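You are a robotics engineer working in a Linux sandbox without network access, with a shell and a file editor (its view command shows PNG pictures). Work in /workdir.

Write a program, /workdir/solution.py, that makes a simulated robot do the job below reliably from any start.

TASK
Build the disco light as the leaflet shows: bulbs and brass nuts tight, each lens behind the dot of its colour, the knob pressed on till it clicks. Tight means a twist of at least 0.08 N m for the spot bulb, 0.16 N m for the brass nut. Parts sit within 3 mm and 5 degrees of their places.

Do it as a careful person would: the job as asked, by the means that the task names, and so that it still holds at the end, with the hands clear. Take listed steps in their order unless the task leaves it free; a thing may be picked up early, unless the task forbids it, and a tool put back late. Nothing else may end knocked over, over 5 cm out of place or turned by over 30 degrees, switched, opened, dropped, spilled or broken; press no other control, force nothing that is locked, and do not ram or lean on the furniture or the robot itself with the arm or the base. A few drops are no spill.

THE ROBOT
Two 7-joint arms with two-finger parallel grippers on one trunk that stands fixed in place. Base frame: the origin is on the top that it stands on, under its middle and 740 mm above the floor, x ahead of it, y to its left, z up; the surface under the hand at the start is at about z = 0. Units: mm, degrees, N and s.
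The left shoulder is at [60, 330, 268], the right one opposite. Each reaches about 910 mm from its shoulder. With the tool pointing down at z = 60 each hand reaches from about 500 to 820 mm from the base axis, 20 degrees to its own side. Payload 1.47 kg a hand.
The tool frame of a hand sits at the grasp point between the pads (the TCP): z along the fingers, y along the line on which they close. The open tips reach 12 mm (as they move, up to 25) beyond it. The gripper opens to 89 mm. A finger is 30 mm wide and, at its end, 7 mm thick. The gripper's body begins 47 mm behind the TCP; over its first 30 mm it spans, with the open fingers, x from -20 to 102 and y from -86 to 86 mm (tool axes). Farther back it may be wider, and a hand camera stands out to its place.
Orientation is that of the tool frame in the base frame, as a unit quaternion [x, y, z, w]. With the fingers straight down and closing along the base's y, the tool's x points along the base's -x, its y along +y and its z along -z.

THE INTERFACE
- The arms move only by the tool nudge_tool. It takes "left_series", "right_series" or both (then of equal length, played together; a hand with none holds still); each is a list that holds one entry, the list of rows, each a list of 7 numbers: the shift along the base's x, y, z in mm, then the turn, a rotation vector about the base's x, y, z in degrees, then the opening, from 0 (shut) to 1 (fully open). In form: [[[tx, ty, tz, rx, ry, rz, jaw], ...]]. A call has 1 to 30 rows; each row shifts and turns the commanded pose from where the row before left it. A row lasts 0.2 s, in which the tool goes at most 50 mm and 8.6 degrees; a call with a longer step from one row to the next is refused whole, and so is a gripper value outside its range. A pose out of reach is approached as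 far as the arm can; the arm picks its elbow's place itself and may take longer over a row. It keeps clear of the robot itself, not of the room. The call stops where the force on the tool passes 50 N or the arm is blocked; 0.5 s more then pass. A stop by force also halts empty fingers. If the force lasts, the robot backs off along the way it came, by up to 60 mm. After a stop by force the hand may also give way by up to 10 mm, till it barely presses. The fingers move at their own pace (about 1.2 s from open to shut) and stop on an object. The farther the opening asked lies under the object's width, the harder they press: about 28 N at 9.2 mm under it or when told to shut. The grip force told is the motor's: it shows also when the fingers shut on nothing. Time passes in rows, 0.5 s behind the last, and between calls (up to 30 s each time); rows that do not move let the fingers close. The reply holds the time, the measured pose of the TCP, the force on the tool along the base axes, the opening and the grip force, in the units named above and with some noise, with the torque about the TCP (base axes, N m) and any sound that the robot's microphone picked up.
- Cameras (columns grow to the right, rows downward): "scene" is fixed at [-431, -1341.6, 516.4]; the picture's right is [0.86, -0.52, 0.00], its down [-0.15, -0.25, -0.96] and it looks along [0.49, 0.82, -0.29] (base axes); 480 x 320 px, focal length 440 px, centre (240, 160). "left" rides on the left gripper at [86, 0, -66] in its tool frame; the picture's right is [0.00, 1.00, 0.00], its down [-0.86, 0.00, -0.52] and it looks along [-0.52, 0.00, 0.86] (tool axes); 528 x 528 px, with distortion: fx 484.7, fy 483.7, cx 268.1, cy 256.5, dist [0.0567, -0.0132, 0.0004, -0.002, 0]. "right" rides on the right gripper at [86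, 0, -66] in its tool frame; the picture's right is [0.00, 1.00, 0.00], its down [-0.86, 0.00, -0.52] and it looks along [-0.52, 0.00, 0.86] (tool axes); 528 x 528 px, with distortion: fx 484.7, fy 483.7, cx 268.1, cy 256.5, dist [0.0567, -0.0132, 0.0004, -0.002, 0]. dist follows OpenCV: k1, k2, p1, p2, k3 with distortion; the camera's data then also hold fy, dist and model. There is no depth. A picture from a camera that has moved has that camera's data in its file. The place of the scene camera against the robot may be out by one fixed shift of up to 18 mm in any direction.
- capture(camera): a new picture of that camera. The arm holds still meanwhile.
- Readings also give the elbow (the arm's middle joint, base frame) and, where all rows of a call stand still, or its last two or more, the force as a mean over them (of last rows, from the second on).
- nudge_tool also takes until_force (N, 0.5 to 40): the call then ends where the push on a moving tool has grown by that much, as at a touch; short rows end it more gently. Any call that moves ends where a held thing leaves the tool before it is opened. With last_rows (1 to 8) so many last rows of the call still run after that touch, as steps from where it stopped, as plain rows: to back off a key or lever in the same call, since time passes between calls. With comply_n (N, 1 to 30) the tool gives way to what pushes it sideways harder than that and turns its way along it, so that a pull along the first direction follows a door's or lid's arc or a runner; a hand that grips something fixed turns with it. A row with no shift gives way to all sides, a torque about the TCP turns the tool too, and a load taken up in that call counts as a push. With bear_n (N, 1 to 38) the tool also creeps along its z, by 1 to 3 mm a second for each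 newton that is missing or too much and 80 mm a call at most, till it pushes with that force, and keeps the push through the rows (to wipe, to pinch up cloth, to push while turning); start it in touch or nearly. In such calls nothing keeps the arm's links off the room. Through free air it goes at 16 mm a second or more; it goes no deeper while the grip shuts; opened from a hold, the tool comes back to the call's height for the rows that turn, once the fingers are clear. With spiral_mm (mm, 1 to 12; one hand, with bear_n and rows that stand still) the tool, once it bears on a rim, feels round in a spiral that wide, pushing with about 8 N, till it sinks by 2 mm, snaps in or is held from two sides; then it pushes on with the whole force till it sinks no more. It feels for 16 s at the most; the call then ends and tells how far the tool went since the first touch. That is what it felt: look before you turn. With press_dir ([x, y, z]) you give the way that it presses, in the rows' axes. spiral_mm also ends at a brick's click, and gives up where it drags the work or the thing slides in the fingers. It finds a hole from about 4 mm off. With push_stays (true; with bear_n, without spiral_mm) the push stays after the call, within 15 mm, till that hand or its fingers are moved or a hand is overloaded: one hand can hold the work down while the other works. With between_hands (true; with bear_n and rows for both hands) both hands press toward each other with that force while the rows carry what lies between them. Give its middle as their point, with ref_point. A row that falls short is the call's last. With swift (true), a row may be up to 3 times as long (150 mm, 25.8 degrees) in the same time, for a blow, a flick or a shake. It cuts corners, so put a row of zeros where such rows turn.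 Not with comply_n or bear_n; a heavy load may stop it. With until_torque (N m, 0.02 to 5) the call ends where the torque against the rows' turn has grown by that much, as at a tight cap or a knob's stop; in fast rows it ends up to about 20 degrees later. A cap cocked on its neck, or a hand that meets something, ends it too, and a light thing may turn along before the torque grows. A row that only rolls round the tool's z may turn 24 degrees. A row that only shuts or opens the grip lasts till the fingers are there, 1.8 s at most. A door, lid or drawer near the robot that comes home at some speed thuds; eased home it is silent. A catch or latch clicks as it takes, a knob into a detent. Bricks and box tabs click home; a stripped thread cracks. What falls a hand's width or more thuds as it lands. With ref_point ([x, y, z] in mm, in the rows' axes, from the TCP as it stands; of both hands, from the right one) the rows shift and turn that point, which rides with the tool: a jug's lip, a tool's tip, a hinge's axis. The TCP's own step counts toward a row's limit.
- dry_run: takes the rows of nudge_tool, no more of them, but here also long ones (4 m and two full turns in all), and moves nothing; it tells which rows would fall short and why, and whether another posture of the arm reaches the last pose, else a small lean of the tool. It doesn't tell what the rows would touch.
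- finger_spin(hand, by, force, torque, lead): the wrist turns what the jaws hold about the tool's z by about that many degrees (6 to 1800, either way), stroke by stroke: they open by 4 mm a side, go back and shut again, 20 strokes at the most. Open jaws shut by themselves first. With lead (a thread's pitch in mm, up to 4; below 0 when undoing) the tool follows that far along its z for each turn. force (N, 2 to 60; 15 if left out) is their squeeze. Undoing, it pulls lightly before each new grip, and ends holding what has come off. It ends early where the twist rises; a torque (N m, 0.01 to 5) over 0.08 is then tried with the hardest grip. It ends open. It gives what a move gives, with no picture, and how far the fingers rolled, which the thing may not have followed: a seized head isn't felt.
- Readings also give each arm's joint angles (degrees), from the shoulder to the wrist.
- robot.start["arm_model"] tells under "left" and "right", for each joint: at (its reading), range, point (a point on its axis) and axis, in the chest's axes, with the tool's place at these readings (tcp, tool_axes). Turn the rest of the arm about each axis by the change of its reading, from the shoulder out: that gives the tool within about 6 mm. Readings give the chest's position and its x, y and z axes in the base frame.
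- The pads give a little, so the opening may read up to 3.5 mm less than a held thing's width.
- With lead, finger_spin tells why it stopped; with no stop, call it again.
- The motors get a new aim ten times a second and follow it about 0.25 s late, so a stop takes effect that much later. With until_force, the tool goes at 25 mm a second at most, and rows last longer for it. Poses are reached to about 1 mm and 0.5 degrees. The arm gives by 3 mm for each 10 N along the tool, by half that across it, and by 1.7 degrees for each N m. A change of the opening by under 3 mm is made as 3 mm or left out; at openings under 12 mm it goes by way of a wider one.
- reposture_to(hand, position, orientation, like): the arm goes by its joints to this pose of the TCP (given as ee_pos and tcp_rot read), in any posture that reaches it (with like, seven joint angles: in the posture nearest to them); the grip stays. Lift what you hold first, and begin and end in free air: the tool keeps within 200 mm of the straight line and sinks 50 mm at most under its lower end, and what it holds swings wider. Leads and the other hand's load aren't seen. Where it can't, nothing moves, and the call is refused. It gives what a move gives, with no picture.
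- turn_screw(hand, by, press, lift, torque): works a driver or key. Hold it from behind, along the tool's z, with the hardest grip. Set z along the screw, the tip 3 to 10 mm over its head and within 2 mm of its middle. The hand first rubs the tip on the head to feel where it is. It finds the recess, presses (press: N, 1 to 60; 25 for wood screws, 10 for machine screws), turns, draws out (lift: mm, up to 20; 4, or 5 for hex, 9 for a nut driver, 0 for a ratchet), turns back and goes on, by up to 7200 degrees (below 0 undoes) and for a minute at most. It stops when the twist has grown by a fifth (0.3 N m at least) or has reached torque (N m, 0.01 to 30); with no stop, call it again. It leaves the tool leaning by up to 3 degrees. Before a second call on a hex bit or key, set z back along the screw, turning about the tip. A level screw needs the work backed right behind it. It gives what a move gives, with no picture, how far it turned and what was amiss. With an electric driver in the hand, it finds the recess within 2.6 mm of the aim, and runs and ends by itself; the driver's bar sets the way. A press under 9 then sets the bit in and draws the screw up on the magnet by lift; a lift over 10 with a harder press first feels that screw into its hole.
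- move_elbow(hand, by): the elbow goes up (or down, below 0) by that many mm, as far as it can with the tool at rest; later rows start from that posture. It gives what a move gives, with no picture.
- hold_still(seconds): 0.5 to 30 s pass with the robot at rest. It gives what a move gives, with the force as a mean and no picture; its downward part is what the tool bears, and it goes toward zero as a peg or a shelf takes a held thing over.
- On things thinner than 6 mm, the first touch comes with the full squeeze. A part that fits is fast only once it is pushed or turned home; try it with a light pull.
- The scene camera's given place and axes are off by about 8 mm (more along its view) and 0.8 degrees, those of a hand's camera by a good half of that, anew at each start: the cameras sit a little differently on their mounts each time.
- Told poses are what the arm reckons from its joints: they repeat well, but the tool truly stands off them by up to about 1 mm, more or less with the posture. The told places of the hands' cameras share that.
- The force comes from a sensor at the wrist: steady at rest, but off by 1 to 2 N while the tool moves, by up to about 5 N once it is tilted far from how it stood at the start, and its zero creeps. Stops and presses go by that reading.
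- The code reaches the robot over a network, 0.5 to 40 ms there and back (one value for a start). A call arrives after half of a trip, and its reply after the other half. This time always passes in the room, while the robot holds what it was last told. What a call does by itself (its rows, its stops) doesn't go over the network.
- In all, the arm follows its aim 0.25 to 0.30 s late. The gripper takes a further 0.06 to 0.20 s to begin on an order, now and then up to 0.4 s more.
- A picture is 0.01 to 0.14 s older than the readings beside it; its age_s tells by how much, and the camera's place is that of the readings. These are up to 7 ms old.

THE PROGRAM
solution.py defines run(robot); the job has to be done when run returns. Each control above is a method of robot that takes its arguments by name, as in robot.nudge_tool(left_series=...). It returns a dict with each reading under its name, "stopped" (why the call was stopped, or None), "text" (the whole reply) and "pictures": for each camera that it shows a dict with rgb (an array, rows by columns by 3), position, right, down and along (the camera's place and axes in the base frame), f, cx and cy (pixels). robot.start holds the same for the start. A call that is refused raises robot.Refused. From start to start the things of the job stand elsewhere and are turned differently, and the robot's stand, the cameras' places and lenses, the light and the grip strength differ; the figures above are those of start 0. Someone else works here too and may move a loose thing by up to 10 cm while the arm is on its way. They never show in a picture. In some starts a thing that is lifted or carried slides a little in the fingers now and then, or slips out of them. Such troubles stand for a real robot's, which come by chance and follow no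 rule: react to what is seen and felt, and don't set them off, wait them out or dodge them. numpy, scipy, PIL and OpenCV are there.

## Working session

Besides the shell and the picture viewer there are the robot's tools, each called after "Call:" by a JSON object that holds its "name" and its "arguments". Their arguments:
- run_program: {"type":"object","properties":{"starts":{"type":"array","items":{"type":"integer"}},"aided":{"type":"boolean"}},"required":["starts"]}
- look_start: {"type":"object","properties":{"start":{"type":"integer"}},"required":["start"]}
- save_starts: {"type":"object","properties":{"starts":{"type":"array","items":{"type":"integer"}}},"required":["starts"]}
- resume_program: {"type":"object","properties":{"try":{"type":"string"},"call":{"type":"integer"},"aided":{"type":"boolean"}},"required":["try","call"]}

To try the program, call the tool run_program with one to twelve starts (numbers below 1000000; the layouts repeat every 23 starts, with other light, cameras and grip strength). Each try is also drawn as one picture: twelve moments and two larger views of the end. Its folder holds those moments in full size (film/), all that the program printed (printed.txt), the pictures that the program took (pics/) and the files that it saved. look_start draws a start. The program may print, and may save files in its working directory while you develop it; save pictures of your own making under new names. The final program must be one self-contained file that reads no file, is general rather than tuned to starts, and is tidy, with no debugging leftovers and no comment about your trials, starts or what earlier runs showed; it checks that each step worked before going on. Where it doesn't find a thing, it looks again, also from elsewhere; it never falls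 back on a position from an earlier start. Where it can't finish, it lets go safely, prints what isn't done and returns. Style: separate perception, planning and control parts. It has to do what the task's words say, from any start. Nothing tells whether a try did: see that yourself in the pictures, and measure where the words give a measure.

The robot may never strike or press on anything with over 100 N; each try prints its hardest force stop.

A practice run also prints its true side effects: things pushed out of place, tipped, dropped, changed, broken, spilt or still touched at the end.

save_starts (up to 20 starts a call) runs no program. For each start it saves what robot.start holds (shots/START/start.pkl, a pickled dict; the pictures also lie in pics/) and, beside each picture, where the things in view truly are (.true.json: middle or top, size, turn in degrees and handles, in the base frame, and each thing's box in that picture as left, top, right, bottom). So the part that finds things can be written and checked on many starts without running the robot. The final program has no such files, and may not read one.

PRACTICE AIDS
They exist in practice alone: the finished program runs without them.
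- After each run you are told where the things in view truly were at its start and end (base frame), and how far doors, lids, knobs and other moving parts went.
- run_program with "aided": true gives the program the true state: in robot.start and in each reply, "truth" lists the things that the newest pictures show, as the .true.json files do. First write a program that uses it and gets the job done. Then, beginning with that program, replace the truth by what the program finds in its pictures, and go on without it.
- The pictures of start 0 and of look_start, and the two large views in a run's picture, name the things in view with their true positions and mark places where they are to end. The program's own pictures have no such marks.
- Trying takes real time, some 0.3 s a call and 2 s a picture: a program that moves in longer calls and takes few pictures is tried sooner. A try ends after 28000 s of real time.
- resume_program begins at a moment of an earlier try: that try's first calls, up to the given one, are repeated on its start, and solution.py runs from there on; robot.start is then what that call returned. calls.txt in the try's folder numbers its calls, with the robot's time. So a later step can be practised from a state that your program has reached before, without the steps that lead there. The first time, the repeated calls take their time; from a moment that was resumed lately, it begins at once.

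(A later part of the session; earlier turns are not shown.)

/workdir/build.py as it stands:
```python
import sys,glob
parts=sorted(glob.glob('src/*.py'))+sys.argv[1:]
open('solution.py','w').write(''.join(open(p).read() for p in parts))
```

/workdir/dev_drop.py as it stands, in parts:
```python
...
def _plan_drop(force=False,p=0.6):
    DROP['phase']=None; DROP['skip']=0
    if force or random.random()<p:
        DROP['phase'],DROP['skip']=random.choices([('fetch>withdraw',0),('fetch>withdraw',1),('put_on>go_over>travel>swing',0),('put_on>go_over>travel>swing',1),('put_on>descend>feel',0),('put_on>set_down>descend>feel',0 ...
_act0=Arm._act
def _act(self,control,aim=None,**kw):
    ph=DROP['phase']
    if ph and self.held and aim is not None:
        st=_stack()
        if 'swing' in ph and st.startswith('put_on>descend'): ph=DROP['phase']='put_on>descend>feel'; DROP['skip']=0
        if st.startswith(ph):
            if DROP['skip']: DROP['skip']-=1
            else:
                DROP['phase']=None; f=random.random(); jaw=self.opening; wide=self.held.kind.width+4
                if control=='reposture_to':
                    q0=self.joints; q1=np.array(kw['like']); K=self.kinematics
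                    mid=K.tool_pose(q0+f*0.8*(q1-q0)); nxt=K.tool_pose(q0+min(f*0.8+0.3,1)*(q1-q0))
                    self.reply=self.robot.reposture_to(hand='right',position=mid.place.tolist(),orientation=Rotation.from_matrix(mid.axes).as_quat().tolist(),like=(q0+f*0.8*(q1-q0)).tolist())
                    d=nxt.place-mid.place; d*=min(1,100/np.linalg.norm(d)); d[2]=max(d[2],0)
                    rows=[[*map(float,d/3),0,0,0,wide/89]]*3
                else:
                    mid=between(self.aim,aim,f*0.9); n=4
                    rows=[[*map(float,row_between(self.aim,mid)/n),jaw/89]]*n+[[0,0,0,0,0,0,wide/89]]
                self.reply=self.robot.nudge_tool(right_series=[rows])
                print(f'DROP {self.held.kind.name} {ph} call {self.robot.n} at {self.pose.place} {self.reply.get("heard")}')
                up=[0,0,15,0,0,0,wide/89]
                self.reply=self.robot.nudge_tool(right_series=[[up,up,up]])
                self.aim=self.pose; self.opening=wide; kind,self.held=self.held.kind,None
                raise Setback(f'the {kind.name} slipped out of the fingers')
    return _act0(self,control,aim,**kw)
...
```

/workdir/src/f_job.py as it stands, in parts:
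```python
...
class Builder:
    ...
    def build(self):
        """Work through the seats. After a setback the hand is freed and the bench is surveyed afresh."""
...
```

Call:
{"name": "run_program", "arguments": {"starts": [23,24,25,26,28,30,32,34,35,37,41,43], "aided": true}}

```text
start 23: the program ran to its end; ended at 845 s after 433 calls; force stops 0; side effects: none; picture: runs/029_start23/film.png
truly, at the start (base frame, mm): disco light case middle [256.0, -249.0, 73.0], turned -87.0 degrees; lamp barrel middle [375.0, -472.0, 38.0], turned -12.0 degrees; red lens middle [169.0, -585.0, 14.0], turned -22.0 degrees; lamp barrel middle [471.0, -552.0, 38.0], turned 29.0 degrees; green lens middle [275.0, -475.0, 14.0], turned 1.0 degrees; lamp barrel middle [371.0, -630.0, 38.0], turned 21.0 degrees; blue lens middle [283.0, -555.0, 14.0], turned -1.0 degrees; front plate middle [234.0, 118.0, 16.0], turned -78.0 degrees; spot bulb middle [112.0, 4.0, 38.0], turned 5.0 degrees; brass nut middle [168.0, -454.0, 8.0], turned -29.0 degrees; brass nut middle [159.0, -513.0, 8.0], turned -34.0 degrees; speed knob middle [139.0, -398.0, 10.0], turned 12.0 degrees; leaflet middle [527.0, -147.0, 133.0], turned -85.0 degrees; bulb block middle [118.0, -56.0, 13.0], turned -85.0 degrees
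truly, at the end (base frame, mm): disco light case middle [256.0, -249.0, 73.0], turned -87.0 degrees; lamp barrel middle [281.0, -323.0, 88.0], turned -15.0 degrees; red lens middle [272.0, -173.0, 132.0], turned 93.0 degrees; lamp barrel middle [277.0, -249.0, 88.0], turned 107.0 degrees; green lens middle [276.0, -248.0, 132.0], turned 55.0 degrees; lamp barrel middle [273.0, -173.0, 88.0], turned 113.0 degrees; blue lens middle [331.0, -539.0, 14.0], turned 4.0 degrees; front plate middle [276.0, -247.0, 131.0], turned -87.0 degrees; spot bulb middle [281.0, -323.0, 82.0], turned -107.0 degrees; brass nut middle [284.0, -383.0, 147.0], turned 7.0 degrees; brass nut middle [268.0, -113.0, 147.0], turned 45.0 degrees; speed knob middle [217.0, -289.0, 62.0], turned 72.0 degrees; leaflet middle [527.0, -147.0, 133.0], turned -85.0 degrees
   SETBACK ('the blue lens is not where it was',) _build>fetch
    LANDED blue lens [331.0, -539.0, 14.0] tilt 0 in case [294.  56.] call 310
end cpu 83 pictures 91

start 24: the program ran to its end; ended at 829 s after 446 calls; force stops 0; side effects: none; picture: runs/029_start24/film.png
truly, at the start (base frame, mm): disco light case middle [322.0, -253.0, 73.0], turned -82.0 degrees; lamp barrel middle [358.0, -474.0, 38.0], turned -1.0 degrees; red lens middle [287.0, -665.0, 14.0], turned 18.0 degrees; lamp barrel middle [357.0, -548.0, 38.0], turned 0.0 degrees; green lens middle [275.0, -465.0, 14.0], turned 0.0 degrees; lamp barrel middle [409.0, -624.0, 38.0], turned -16.0 degrees; blue lens middle [216.0, -560.0, 14.0], turned 6.0 degrees; front plate middle [406.0, 106.0, 16.0], turned -117.0 degrees; spot bulb middle [118.0, 84.0, 38.0], turned 12.0 degrees; spot bulb middle [130.0, 25.0, 38.0], turned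 12.0 degrees; spot bulb middle [143.0, -34.0, 38.0], turned 12.0 degrees; brass nut middle [94.0, -418.0, 8.0], turned 10.0 degrees; brass nut middle [144.0, -559.0, 8.0], turned 0.0 degrees; speed knob middle [214.0, -487.0, 10.0], turned 4.0 degrees; leaflet middle [543.0, -295.0, 133.0], turned -87.0 degrees; plate rest middle [406.0, 106.0, 7.0], turned -117.0 degrees
truly, at the end (base frame, mm): disco light case middle [322.0, -253.0, 73.0], turned -82.0 degrees; lamp barrel middle [332.0, -176.0, 88.0], turned 77.0 degrees; red lens middle [318.0, -636.0, 14.0], turned 28.0 degrees; lamp barrel middle [343.0, -251.0, 88.0], turned 104.0 degrees; green lens middle [343.0, -251.0, 132.0], turned 70.0 degrees; lamp barrel middle [353.0, -325.0, 88.0], turned 2.0 degrees; blue lens middle [353.0, -325.0, 132.0], turned 69.0 degrees; front plate middle [343.0, -251.0, 131.0], turned -82.0 degrees; brass nut middle [360.0, -384.0, 147.0], turned 71.0 degrees; brass nut middle [323.0, -117.0, 147.0], turned 109.0 degrees; speed knob middle [286.0, -297.0, 63.0], turned 43.0 degrees; leaflet middle [543.0, -295.0, 133.0], turned -87.0 degrees
! 336 t=690.0 repos _build>put_on>go_over>travel>swing p=[354.2, -593.3, 172.1] F=[0.7, 0.3, 0.4] w=30.7 g=0.0 q=[-43, -10, 1, 138, 0, 52, 0]  stopped (right hand): the held thing left the tool; the commanded pose is now the measured one
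    LANDED red lens [318.0, -636.0, 14.0] tilt 0 in case [378. -57.] call 363
end cpu 83 pictures 92

start 25: the program ran to its end; ended at 827 s after 434 calls; force stops 0; side effects: none; picture: runs/029_start25/film.png
truly, at the start (base frame, mm): disco light case middle [324.0, -247.0, 73.0], turned -88.0 degrees; lamp barrel middle [454.0, -453.0, 38.0], turned -20.0 degrees; red lens middle [272.0, -653.0, 14.0], turned 20.0 degrees; lamp barrel middle [462.0, -558.0, 38.0], turned 15.0 degrees; green lens middle [309.0, -449.0, 14.0], turned 7.0 degrees; lamp barrel middle [387.0, -640.0, 38.0], turned 7.0 degrees; blue lens middle [336.0, -530.0, 14.0], turned 14.0 degrees; front plate middle [286.0, 125.0, 16.0], turned -82.0 degrees; spot bulb middle [132.0, 38.0, 38.0], turned -8.0 degrees; spot bulb middle [124.0, -21.0, 38.0], turned -8.0 degrees; spot bulb middle [115.0, -80.0, 38.0], turned -8.0 degrees; brass nut middle [126.0, -412.0, 8.0], turned 7.0 degrees; brass nut middle [177.0, -615.0, 8.0], turned -30.0 degrees; speed knob middle [244.0, -457.0, 10.0], turned 11.0 degrees; leaflet middle [581.0, -133.0, 133.0], turned -80.0 degrees; plate rest middle [286.0, 125.0, 7.0], turned -82.0 degrees
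truly, at the end (base frame, mm): disco light case middle [324.0, -247.0, 73.0], turned -88.0 degrees; lamp barrel middle [476.0, -513.0, 38.0], turned -18.0 degrees; red lens middle [343.0, -172.0, 129.0], turned 93.0 degrees; lamp barrel middle [347.0, -321.0, 88.0], turned 17.0 degrees; green lens middle [345.0, -246.0, 132.0], turned 80.0 degrees; lamp barrel middle [344.0, -246.0, 88.0], turned 98.0 degrees; blue lens middle [347.0, -321.0, 132.0], turned 52.0 degrees; front plate middle [345.0, -246.0, 131.0], turned -88.0 degrees; spot bulb middle [341.0, -171.0, 82.0], turned -1.0 degrees; brass nut middle [349.0, -381.0, 147.0], turned 60.0 degrees; brass nut middle [339.0, -111.0, 147.0], turned 101.0 degrees; speed knob middle [283.0, -286.0, 63.0], turned 61.0 degrees; leaflet middle [581.0, -133.0, 133.0], turned -80.0 degrees
   SETBACK ('the barrel is not where it was',) _build>fetch
    LANDED lamp barrel [476.0, -513.0, 38.0] tilt 0 in case [271. 143.] call 283
end cpu 80 pictures 93

start 26: the program ran to its end; ended at 852 s after 431 calls; force stops 0; side effects: none; picture: runs/029_start26/film.png
truly, at the start (base frame, mm): disco light case middle [335.0, -248.0, 73.0], turned -81.0 degrees; lamp barrel middle [373.0, -465.0, 38.0], turned 17.0 degrees; red lens middle [300.0, -618.0, 14.0], turned -3.0 degrees; lamp barrel middle [426.0, -569.0, 38.0], turned 1.0 degrees; green lens middle [184.0, -345.0, 14.0], turned 15.0 degrees; lamp barrel middle [377.0, -645.0, 38.0], turned -20.0 degrees; blue lens middle [280.0, -510.0, 14.0], turned 3.0 degrees; front plate middle [374.0, 116.0, 16.0], turned -82.0 degrees; spot bulb middle [157.0, 53.0, 38.0], turned 17.0 degrees; brass nut middle [112.0, -447.0, 8.0], turned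 -31.0 degrees; brass nut middle [126.0, -512.0, 8.0], turned 22.0 degrees; speed knob middle [241.0, -450.0, 10.0], turned 20.0 degrees; leaflet middle [569.0, -179.0, 133.0], turned -94.0 degrees; plate rest middle [374.0, 116.0, 7.0], turned -82.0 degrees; bulb block middle [175.0, -5.0, 13.0], turned -73.0 degrees
truly, at the end (base frame, mm): disco light case middle [335.0, -248.0, 73.0], turned -81.0 degrees; lamp barrel middle [368.0, -319.0, 88.0], turned 20.0 degrees; red lens middle [343.0, -171.0, 132.0], turned 71.0 degrees; lamp barrel middle [355.0, -245.0, 88.0], turned 89.0 degrees; green lens middle [355.0, -245.0, 132.0], turned 68.0 degrees; lamp barrel middle [343.0, -171.0, 88.0], turned 80.0 degrees; blue lens middle [367.0, -319.0, 132.0], turned 51.0 degrees; front plate middle [355.0, -245.0, 131.0], turned -81.0 degrees; brass nut middle [43.0, -462.0, 8.0], turned -32.0 degrees; brass nut middle [333.0, -112.0, 147.0], turned 117.0 degrees; speed knob middle [300.0, -292.0, 63.0], turned 63.0 degrees
   SETBACK ('the nut is not where it was',) _build>fetch
    LANDED brass nut [43.0, -462.0, 8.0] tilt 0 in case [ 164. -323.] call 431
end cpu 86 pictures 91

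start 28: the program ran to its end; ended at 839 s after 478 calls; force stops 0; side effects: none; picture: runs/029_start28/film.png
truly, at the start (base frame, mm): disco light case middle [317.0, -252.0, 73.0], turned -79.0 degrees; lamp barrel middle [401.0, -469.0, 38.0], turned -6.0 degrees; red lens middle [234.0, -669.0, 14.0], turned 33.0 degrees; lamp barrel middle [372.0, -552.0, 38.0], turned 16.0 degrees; green lens middle [162.0, -375.0, 14.0], turned 26.0 degrees; lamp barrel middle [462.0, -641.0, 38.0], turned 9.0 degrees; blue lens middle [286.0, -499.0, 14.0], turned 11.0 degrees; front plate middle [437.0, 100.0, 16.0], turned -84.0 degrees; spot bulb middle [122.0, 92.0, 38.0], turned 16.0 degrees; spot bulb middle [138.0, 34.0, 38.0], turned 16.0 degrees; spot bulb middle [154.0, -24.0, 38.0], turned 16.0 degrees; brass nut middle [169.0, -512.0, 8.0], turned 34.0 degrees; brass nut middle [179.0, -576.0, 8.0], turned 2.0 degrees; speed knob middle [199.0, -454.0, 10.0], turned 20.0 degrees; plate rest middle [437.0, 100.0, 7.0], turned -84.0 degrees
truly, at the end (base frame, mm): disco light case middle [317.0, -252.0, 73.0], turned -79.0 degrees; lamp barrel middle [400.0, -475.0, 38.0], turned -10.0 degrees; red lens middle [322.0, -174.0, 129.0], turned 122.0 degrees; lamp barrel middle [351.0, -321.0, 88.0], turned 33.0 degrees; green lens middle [337.0, -248.0, 132.0], turned 76.0 degrees; lamp barrel middle [336.0, -248.0, 88.0], turned 103.0 degrees; blue lens middle [351.0, -322.0, 132.0], turned 43.0 degrees; front plate middle [436.0, 100.0, 16.0], turned -84.0 degrees; spot bulb middle [322.0, -174.0, 82.0], turned -3.0 degrees; brass nut middle [169.0, -512.0, 8.0], turned 34.0 degrees; brass nut middle [243.0, -499.0, 8.0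], turned 6.0 degrees; speed knob middle [283.0, -297.0, 63.0], turned 77.0 degrees
! 256 t=584.3 nudge _build>fetch>withdraw>move p=[400.5, -469.2, 149.2] F=[0.3, 0.3, -0.1] w=41.3 g=0.0 q=[-22, -13, 0, 145, 0, 48, 0]  stopped in row 2 (right hand): the held thing left the tool; the commanded pose is now the measured one
    LANDED lamp barrel [400.0, -475.0, 38.0] tilt 0 in case [235.  39.] call 287
! 378 t=729.4 nudge _build>fetch>withdraw>move p=[435.8, 99.4, 77.4] F=[0.1, 0.0, 0.1] w=47.4 g=0.0 q=[47, 29, 2, 103, -1, 48, -46]  stopped in row 1 (right hand): the held thing left the tool; the commanded pose is now the measured one
    LANDED front plate [436.0, 100.0, 16.0] tilt 0 in case [-322.  185.] call 410
   SETBACK ('the nut is not where it was',) _build>fetch
    LANDED brass nut [243.0, -499.0, 8.0] tilt 0 in case [ 228. -120.] call 444
   SETBACK ('the nut is not where it was',) _build>fetch
end cpu 85 pictures 118

start 30: the program ran to its end; ended at 916 s after 431 calls; force stops 0; side effects: none; picture: runs/029_start30/film.png
truly, at the start (base frame, mm): disco light case middle [303.0, -187.0, 73.0], turned -55.0 degrees; lamp barrel middle [520.0, -282.0, 38.0], turned 15.0 degrees; red lens middle [598.0, -427.0, 14.0], turned 15.0 degrees; lamp barrel middle [608.0, -315.0, 38.0], turned 24.0 degrees; green lens middle [450.0, -345.0, 14.0], turned 51.0 degrees; lamp barrel middle [695.0, -385.0, 38.0], turned 40.0 degrees; blue lens middle [423.0, -435.0, 14.0], turned 26.0 degrees; front plate middle [62.0, 84.0, 16.0], turned -47.0 degrees; spot bulb middle [50.0, -170.0, 38.0], turned 62.0 degrees; spot bulb middle [103.0, -199.0, 38.0], turned 62.0 degrees; brass nut middle [285.0, -431.0, 8.0], turned 32.0 degrees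; brass nut middle [521.0, -492.0, 8.0], turned 48.0 degrees; speed knob middle [377.0, -389.0, 10.0], turned 9.0 degrees; leaflet middle [506.0, -23.0, 133.0], turned -48.0 degrees
truly, at the end (base frame, mm): disco light case middle [303.0, -187.0, 73.0], turned -55.0 degrees; lamp barrel middle [276.0, -113.0, 88.0], turned 89.0 degrees; red lens middle [276.0, -113.0, 132.0], turned 66.0 degrees; lamp barrel middle [362.0, -236.0, 88.0], turned 28.0 degrees; green lens middle [319.0, -174.0, 132.0], turned 89.0 degrees; lamp barrel middle [319.0, -175.0, 88.0], turned 36.0 degrees; blue lens middle [365.0, -491.0, 14.0], turned 17.0 degrees; front plate middle [318.0, -175.0, 131.0], turned 125.0 degrees; spot bulb middle [362.0, -237.0, 83.0], turned -78.0 degrees; brass nut middle [397.0, -286.0, 147.0], turned 61.0 degrees; brass nut middle [241.0, -65.0, 147.0], turned 103.0 degrees; speed knob middle [290.0, -242.0, 63.0], turned 47.0 degrees; leaflet middle [506.0, -23.0, 133.0], turned -48.0 degrees; filter packet middle [205.0, 460.0, 15.0], turned -40.0 degrees; bulb block middle [50.0, -170.0, 13.0], turned -28.0 degrees
   SETBACK ('the blue lens is not where it was',) _build>fetch
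    LANDED blue lens [365.0, -491.0, 14.0] tilt 0 in case [ 285. -124.] call 310
end cpu 177 pictures 90

start 32: the program ran to its end; ended at 850 s after 445 calls; force stops 0; side effects: none; picture: runs/029_start32/film.png
truly, at the start (base frame, mm): disco light case middle [297.0, -248.0, 73.0], turned -87.0 degrees; lamp barrel middle [365.0, -475.0, 38.0], turned -2.0 degrees; red lens middle [199.0, -659.0, 14.0], turned 14.0 degrees; lamp barrel middle [445.0, -555.0, 38.0], turned -23.0 degrees; green lens middle [281.0, -476.0, 14.0], turned -4.0 degrees; lamp barrel middle [362.0, -653.0, 38.0], turned 30.0 degrees; blue lens middle [221.0, -566.0, 14.0], turned -15.0 degrees; front plate middle [365.0, 97.0, 16.0], turned -108.0 degrees; spot bulb middle [156.0, 73.0, 38.0], turned -15.0 degrees; spot bulb middle [140.0, 15.0, 38.0], turned -15.0 degrees; spot bulb middle [124.0, -43.0, 38.0], turned -15.0 degrees; brass nut middle [135.0, -444.0, 8.0], turned -35.0 degrees; brass nut middle [343.0, -584.0, 8.0], turned -7.0 degrees; speed knob middle [212.0, -456.0, 10.0], turned 37.0 degrees; plate rest middle [365.0, 97.0, 7.0], turned -108.0 degrees; bulb block middle [140.0, 15.0, 13.0], turned -105.0 degrees
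truly, at the end (base frame, mm): disco light case middle [298.0, -248.0, 73.0], turned -87.0 degrees; lamp barrel middle [318.0, -247.0, 88.0], turned 72.0 degrees; lamp barrel middle [322.0, -322.0, 88.0], turned -19.0 degrees; green lens middle [318.0, -247.0, 132.0], turned 47.0 degrees; lamp barrel middle [314.0, -172.0, 88.0], turned 125.0 degrees; blue lens middle [321.0, -322.0, 132.0], turned 43.0 degrees; front plate middle [318.0, -246.0, 131.0], turned -86.0 degrees; brass nut middle [325.0, -382.0, 147.0], turned 9.0 degrees; speed knob middle [153.0, -390.0, 10.0], turned 34.0 degrees; leaflet middle [612.0, -318.0, 133.0], turned -95.0 degrees
   SETBACK ('the knob is not where it was',) _build>fetch
    LANDED speed knob [153.0, -390.0, 10.0] tilt 0 in case [ 133. -152.] call 85
end cpu 81 pictures 91

start 34: the program ran to its end; ended at 848 s after 421 calls; force stops 0; side effects: none; picture: runs/029_start34/film.png
truly, at the start (base frame, mm): disco light case middle [308.0, -190.0, 73.0], turned -40.0 degrees; lamp barrel middle [526.0, -282.0, 38.0], turned 44.0 degrees; red lens middle [499.0, -508.0, 14.0], turned 57.0 degrees; lamp barrel middle [577.0, -359.0, 38.0], turned 45.0 degrees; green lens middle [449.0, -341.0, 14.0], turned 51.0 degrees; lamp barrel middle [658.0, -319.0, 38.0], turned 48.0 degrees; blue lens middle [532.0, -429.0, 14.0], turned 50.0 degrees; front plate middle [101.0, 104.0, 16.0], turned -56.0 degrees; spot bulb middle [9.0, -143.0, 38.0], turned 53.0 degrees; spot bulb middle [57.0, -179.0, 38.0], turned 53.0 degrees; spot bulb middle [105.0, -215.0, 38.0], turned 53.0 degrees; brass nut middle [312.0, -472.0, 8.0], turned 37.0 degrees; brass nut middle [414.0, -487.0, 8.0], turned 39.0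 degrees; speed knob middle [296.0, -397.0, 10.0], turned 54.0 degrees; leaflet middle [558.0, -7.0, 133.0], turned -29.0 degrees
truly, at the end (base frame, mm): disco light case middle [308.0, -191.0, 73.0], turned -40.0 degrees; lamp barrel middle [321.0, -175.0, 88.0], turned 43.0 degrees; red lens middle [263.0, -127.0, 132.0], turned 130.0 degrees; lamp barrel middle [263.0, -127.0, 88.0], turned 54.0 degrees; green lens middle [321.0, -175.0, 132.0], turned 104.0 degrees; lamp barrel middle [379.0, -223.0, 88.0], turned 67.0 degrees; blue lens middle [379.0, -223.0, 132.0], turned 83.0 degrees; front plate middle [320.0, -175.0, 131.0], turned -39.0 degrees; brass nut middle [216.0, -89.0, 147.0], turned 120.0 degrees; brass nut middle [425.0, -261.0, 147.0], turned 54.0 degrees; speed knob middle [310.0, -247.0, 63.0], turned 89.0 degrees; leaflet middle [558.0, -7.0, 133.0], turned -29.0 degrees; filter packet middle [205.0, 460.0, 15.0], turned -40.0 degrees
end cpu 95 pictures 83

start 35: the program ran to its end; ended at 845 s after 417 calls; force stops 0; side effects: none; picture: runs/029_start35/film.png
truly, at the start (base frame, mm): disco light case middle [330.0, -146.0, 73.0], turned -45.0 degrees; lamp barrel middle [544.0, -201.0, 38.0], turned 46.0 degrees; red lens middle [574.0, -516.0, 14.0], turned 18.0 degrees; lamp barrel middle [610.0, -303.0, 38.0], turned 62.0 degrees; green lens middle [302.0, -346.0, 14.0], turned 44.0 degrees; lamp barrel middle [632.0, -422.0, 38.0], turned 36.0 degrees; blue lens middle [348.0, -405.0, 14.0], turned 52.0 degrees; front plate middle [131.0, 121.0, 16.0], turned -40.0 degrees; spot bulb middle [41.0, -131.0, 38.0], turned 60.0 degrees; spot bulb middle [93.0, -161.0, 38.0], turned 60.0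 degrees; spot bulb middle [146.0, -191.0, 38.0], turned 60.0 degrees; brass nut middle [372.0, -465.0, 8.0], turned 59.0 degrees; brass nut middle [415.0, -490.0, 8.0], turned 37.0 degrees; speed knob middle [438.0, -375.0, 10.0], turned 78.0 degrees; leaflet middle [653.0, -35.0, 133.0], turned -44.0 degrees; plate rest middle [131.0, 121.0, 7.0], turned -40.0 degrees
truly, at the end (base frame, mm): disco light case middle [330.0, -146.0, 73.0], turned -45.0 degrees; lamp barrel middle [292.0, -78.0, 88.0], turned 121.0 degrees; red lens middle [292.0, -78.0, 132.0], turned 82.0 degrees; lamp barrel middle [345.0, -132.0, 88.0], turned 59.0 degrees; green lens middle [345.0, -132.0, 132.0], turned 92.0 degrees; lamp barrel middle [398.0, -185.0, 88.0], turned 59.0 degrees; blue lens middle [398.0, -185.0, 132.0], turned 96.0 degrees; front plate middle [345.0, -131.0, 131.0], turned -45.0 degrees; brass nut middle [440.0, -227.0, 147.0], turned 66.0 degrees; brass nut middle [249.0, -36.0, 147.0], turned 107.0 degrees; speed knob middle [327.0, -202.0, 63.0], turned 115.0 degrees; leaflet middle [653.0, -35.0, 133.0], turned -44.0 degrees; filter packet middle [205.0, 460.0, 15.0], turned -40.0 degrees; bulb block middle [93.0, -161.0, 13.0], turned -30.0 degrees
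end cpu 101 pictures 83

start 37: the program ran to its end; ended at 824 s after 440 calls; force stops 0; side effects: none; picture: runs/029_start37/film.png
truly, at the start (base frame, mm): disco light case middle [303.0, -253.0, 73.0], turned -93.0 degrees; lamp barrel middle [455.0, -368.0, 38.0], turned 0.0 degrees; red lens middle [242.0, -634.0, 14.0], turned -17.0 degrees; lamp barrel middle [388.0, -546.0, 38.0], turned -15.0 degrees; green lens middle [175.0, -364.0, 14.0], turned 28.0 degrees; lamp barrel middle [351.0, -641.0, 38.0], turned -26.0 degrees; blue lens middle [396.0, -459.0, 14.0], turned 9.0 degrees; front plate middle [363.0, 96.0, 16.0], turned -92.0 degrees; spot bulb middle [143.0, 80.0, 38.0], turned 38.0 degrees; spot bulb middle [180.0, 32.0, 38.0], turned 38.0 degrees; spot bulb middle [217.0, -15.0, 38.0], turned 38.0 degrees; brass nut middle [120.0, -496.0, 8.0], turned -3.0 degrees; brass nut middle [179.0, -622.0, 8.0], turned 17.0 degrees; speed knob middle [300.0, -454.0, 10.0], turned -30.0 degrees; leaflet middle [620.0, -160.0, 133.0], turned -95.0 degrees; plate rest middle [363.0, 96.0, 7.0], turned -92.0 degrees
truly, at the end (base frame, mm): disco light case middle [303.0, -253.0, 73.0], turned -93.0 degrees; lamp barrel middle [327.0, -180.0, 88.0], turned 78.0 degrees; red lens middle [327.0, -180.0, 132.0], turned 84.0 degrees; lamp barrel middle [320.0, -329.0, 88.0], turned 46.0 degrees; green lens middle [324.0, -255.0, 132.0], turned 87.0 degrees; lamp barrel middle [323.0, -255.0, 88.0], turned 64.0 degrees; blue lens middle [320.0, -329.0, 132.0], turned 28.0 degrees; front plate middle [324.0, -255.0, 131.0], turned -93.0 degrees; brass nut middle [120.0, -496.0, 8.0], turned -3.0 degrees; brass nut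 middle [132.0, -567.0, 8.0], turned 17.0 degrees; speed knob middle [260.0, -289.0, 63.0], turned 71.0 degrees
   SETBACK ('the nut is not where it was',) _build>fetch
    LANDED brass nut [132.0, -567.0, 8.0] tilt 0 in case [ 320. -156.] call 408
   SETBACK ('the nut is not where it was',) _build>fetch
end cpu 83 pictures 98

start 41: the program ran to its end; ended at 836 s after 450 calls; force stops 0; side effects: none; picture: runs/029_start41/film.png
truly, at the start (base frame, mm): disco light case middle [299.0, -255.0, 73.0], turned -87.0 degrees; lamp barrel middle [368.0, -474.0, 38.0], turned 16.0 degrees; red lens middle [334.0, -656.0, 14.0], turned 6.0 degrees; lamp barrel middle [394.0, -554.0, 38.0], turned -7.0 degrees; green lens middle [289.0, -462.0, 14.0], turned 7.0 degrees; lamp barrel middle [487.0, -525.0, 38.0], turned -37.0 degrees; blue lens middle [282.0, -584.0, 14.0], turned -2.0 degrees; front plate middle [304.0, 74.0, 16.0], turned -84.0 degrees; spot bulb middle [141.0, 11.0, 38.0], turned -10.0 degrees; brass nut middle [190.0, -497.0, 8.0], turned -2.0 degrees; brass nut middle [193.0, -581.0, 8.0], turned -27.0 degrees; speed knob middle [194.0, -347.0, 10.0], turned 17.0 degrees; leaflet middle [610.0, -120.0, 133.0], turned -90.0 degrees; plate rest middle [304.0, 74.0, 7.0], turned -84.0 degrees; bulb block middle [131.0, -48.0, 13.0], turned -100.0 degrees
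truly, at the end (base frame, mm): disco light case middle [299.0, -255.0, 73.0], turned -87.0 degrees; lamp barrel middle [319.0, -253.0, 88.0], turned 86.0 degrees; red lens middle [315.0, -179.0, 132.0], turned 104.0 degrees; lamp barrel middle [315.0, -179.0, 88.0], turned 75.0 degrees; green lens middle [319.0, -254.0, 132.0], turned 79.0 degrees; blue lens middle [323.0, -329.0, 132.0], turned 50.0 degrees; front plate middle [318.0, -255.0, 131.0], turned -87.0 degrees; brass nut middle [240.0, -504.0, 8.0], turned -149.0 degrees; brass nut middle [311.0, -119.0, 147.0], turned 101.0 degrees
   hard knob _build>fetch      station [ 193.79 -346.8     0.  ] lean 20 spin 330 cost 42
   hold knob call 62 [-2.82  0.    0.9  -0.    2.21 -0.  ]
! 422 t=808.0 nudge _build>fetch>withdraw>move p=[202.0, -511.4, 145.6] F=[-0.7, 0.5, -0.1] w=12.9 g=0.1 q=[-51, -35, -1, 161, 0, 64, 0]  stopped in row 3 (right hand): the held thing left the tool; the commanded pose is now the measured one
    LANDED brass nut [240.0, -504.0, 8.0] tilt 180 in case [245. -72.] call 450
end cpu 81 pictures 92

start 43: the program ran to its end; ended at 812 s after 441 calls; force stops 0; side effects: none; picture: runs/029_start43/film.png
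truly, at the start (base frame, mm): disco light case middle [297.0, -248.0, 73.0], turned -89.0 degrees; lamp barrel middle [409.0, -466.0, 38.0], turned -8.0 degrees; red lens middle [345.0, -639.0, 14.0], turned -22.0 degrees; lamp barrel middle [345.0, -555.0, 38.0], turned -1.0 degrees; green lens middle [329.0, -471.0, 14.0], turned -15.0 degrees; lamp barrel middle [477.0, -573.0, 38.0], turned -37.0 degrees; blue lens middle [255.0, -570.0, 14.0], turned -32.0 degrees; front plate middle [328.0, 80.0, 16.0], turned -89.0 degrees; spot bulb middle [200.0, 114.0, 38.0], turned 9.0 degrees; spot bulb middle [209.0, 55.0, 38.0], turned 9.0 degrees; spot bulb middle [219.0, -4.0, 38.0], turned 9.0 degrees; brass nut middle [200.0, -499.0, 8.0], turned 2.0 degrees; brass nut middle [164.0, -575.0, 8.0], turned -27.0 degrees; speed knob middle [149.0, -382.0, 10.0], turned 34.0 degrees; leaflet middle [600.0, -159.0, 133.0], turned -95.0 degrees; plate rest middle [328.0, 80.0, 7.0], turned -89.0 degrees
truly, at the end (base frame, mm): disco light case middle [297.0, -248.0, 73.0], turned -89.0 degrees; lamp barrel middle [317.0, -248.0, 88.0], turned 44.0 degrees; red lens middle [316.0, -172.0, 129.0], turned 86.0 degrees; lamp barrel middle [345.0, -555.0, 38.0], turned -1.0 degrees; green lens middle [317.0, -248.0, 132.0], turned 44.0 degrees; lamp barrel middle [424.0, -656.0, 38.0], turned -38.0 degrees; blue lens middle [319.0, -323.0, 129.0], turned 5.0 degrees; front plate middle [317.0, -247.0, 131.0], turned -89.0 degrees; spot bulb middle [318.0, -323.0, 82.0], turned -25.0 degrees; spot bulb middle [315.0, -173.0, 82.0], turned -17.0 degrees; brass nut middle [319.0, -383.0, 147.0], turned 37.0 degrees; speed knob middle [255.0, -287.0, 63.0], turned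 80.0 degrees; leaflet middle [600.0, -159.0, 133.0], turned -95.0 degrees
   SETBACK ('the barrel is not where it was',) _build>fetch
    LANDED lamp barrel [424.0, -656.0, 38.0] tilt 0 in case [411. 120.] call 233
   SETBACK ('the barrel is not where it was',) _build>fetch
end cpu 81 pictures 99
```

```bash
cd /workdir; sed -i "s/st=_stack()$/st=_stack().replace('_build>','')/" dev_drop.py; grep -n "st=_stack" dev_drop.py; sed -i "s/\[12,22,30,12,16,8\]/[8,38,34,10,7,3]/" dev_drop.py
python3 build.py dev_log.py dev_drop.py dev_drop1.py; python3 -c "import solution"; grep -m3 "withdraw" runs/029_start23/spy.txt | cut -c1-120
```

```text
13:        st=_stack().replace('_build>','')
60 t=108.4 nudge _build>fetch>withdraw>move p=[151.6, -409.9, 65.1] F=[-0.6, -0.1, 0.3] w=21.1 g=27.5 q=[-40, -30, -1, 1
61 t=109.6 nudge _build>fetch>withdraw>move p=[180.1, -435.1, 140.6] F=[-0.2, -0.4, 0.1] w=21.1 g=27.5 q=[-42, -33, 0, 1
72 t=124.8 nudge _build>put_on>withdraw>move p=[218.0, -288.6, 108.3] F=[-0.5, -0.4, 0.3] w=31.2 g=0.1 q=[15, -27, 1, 16
```

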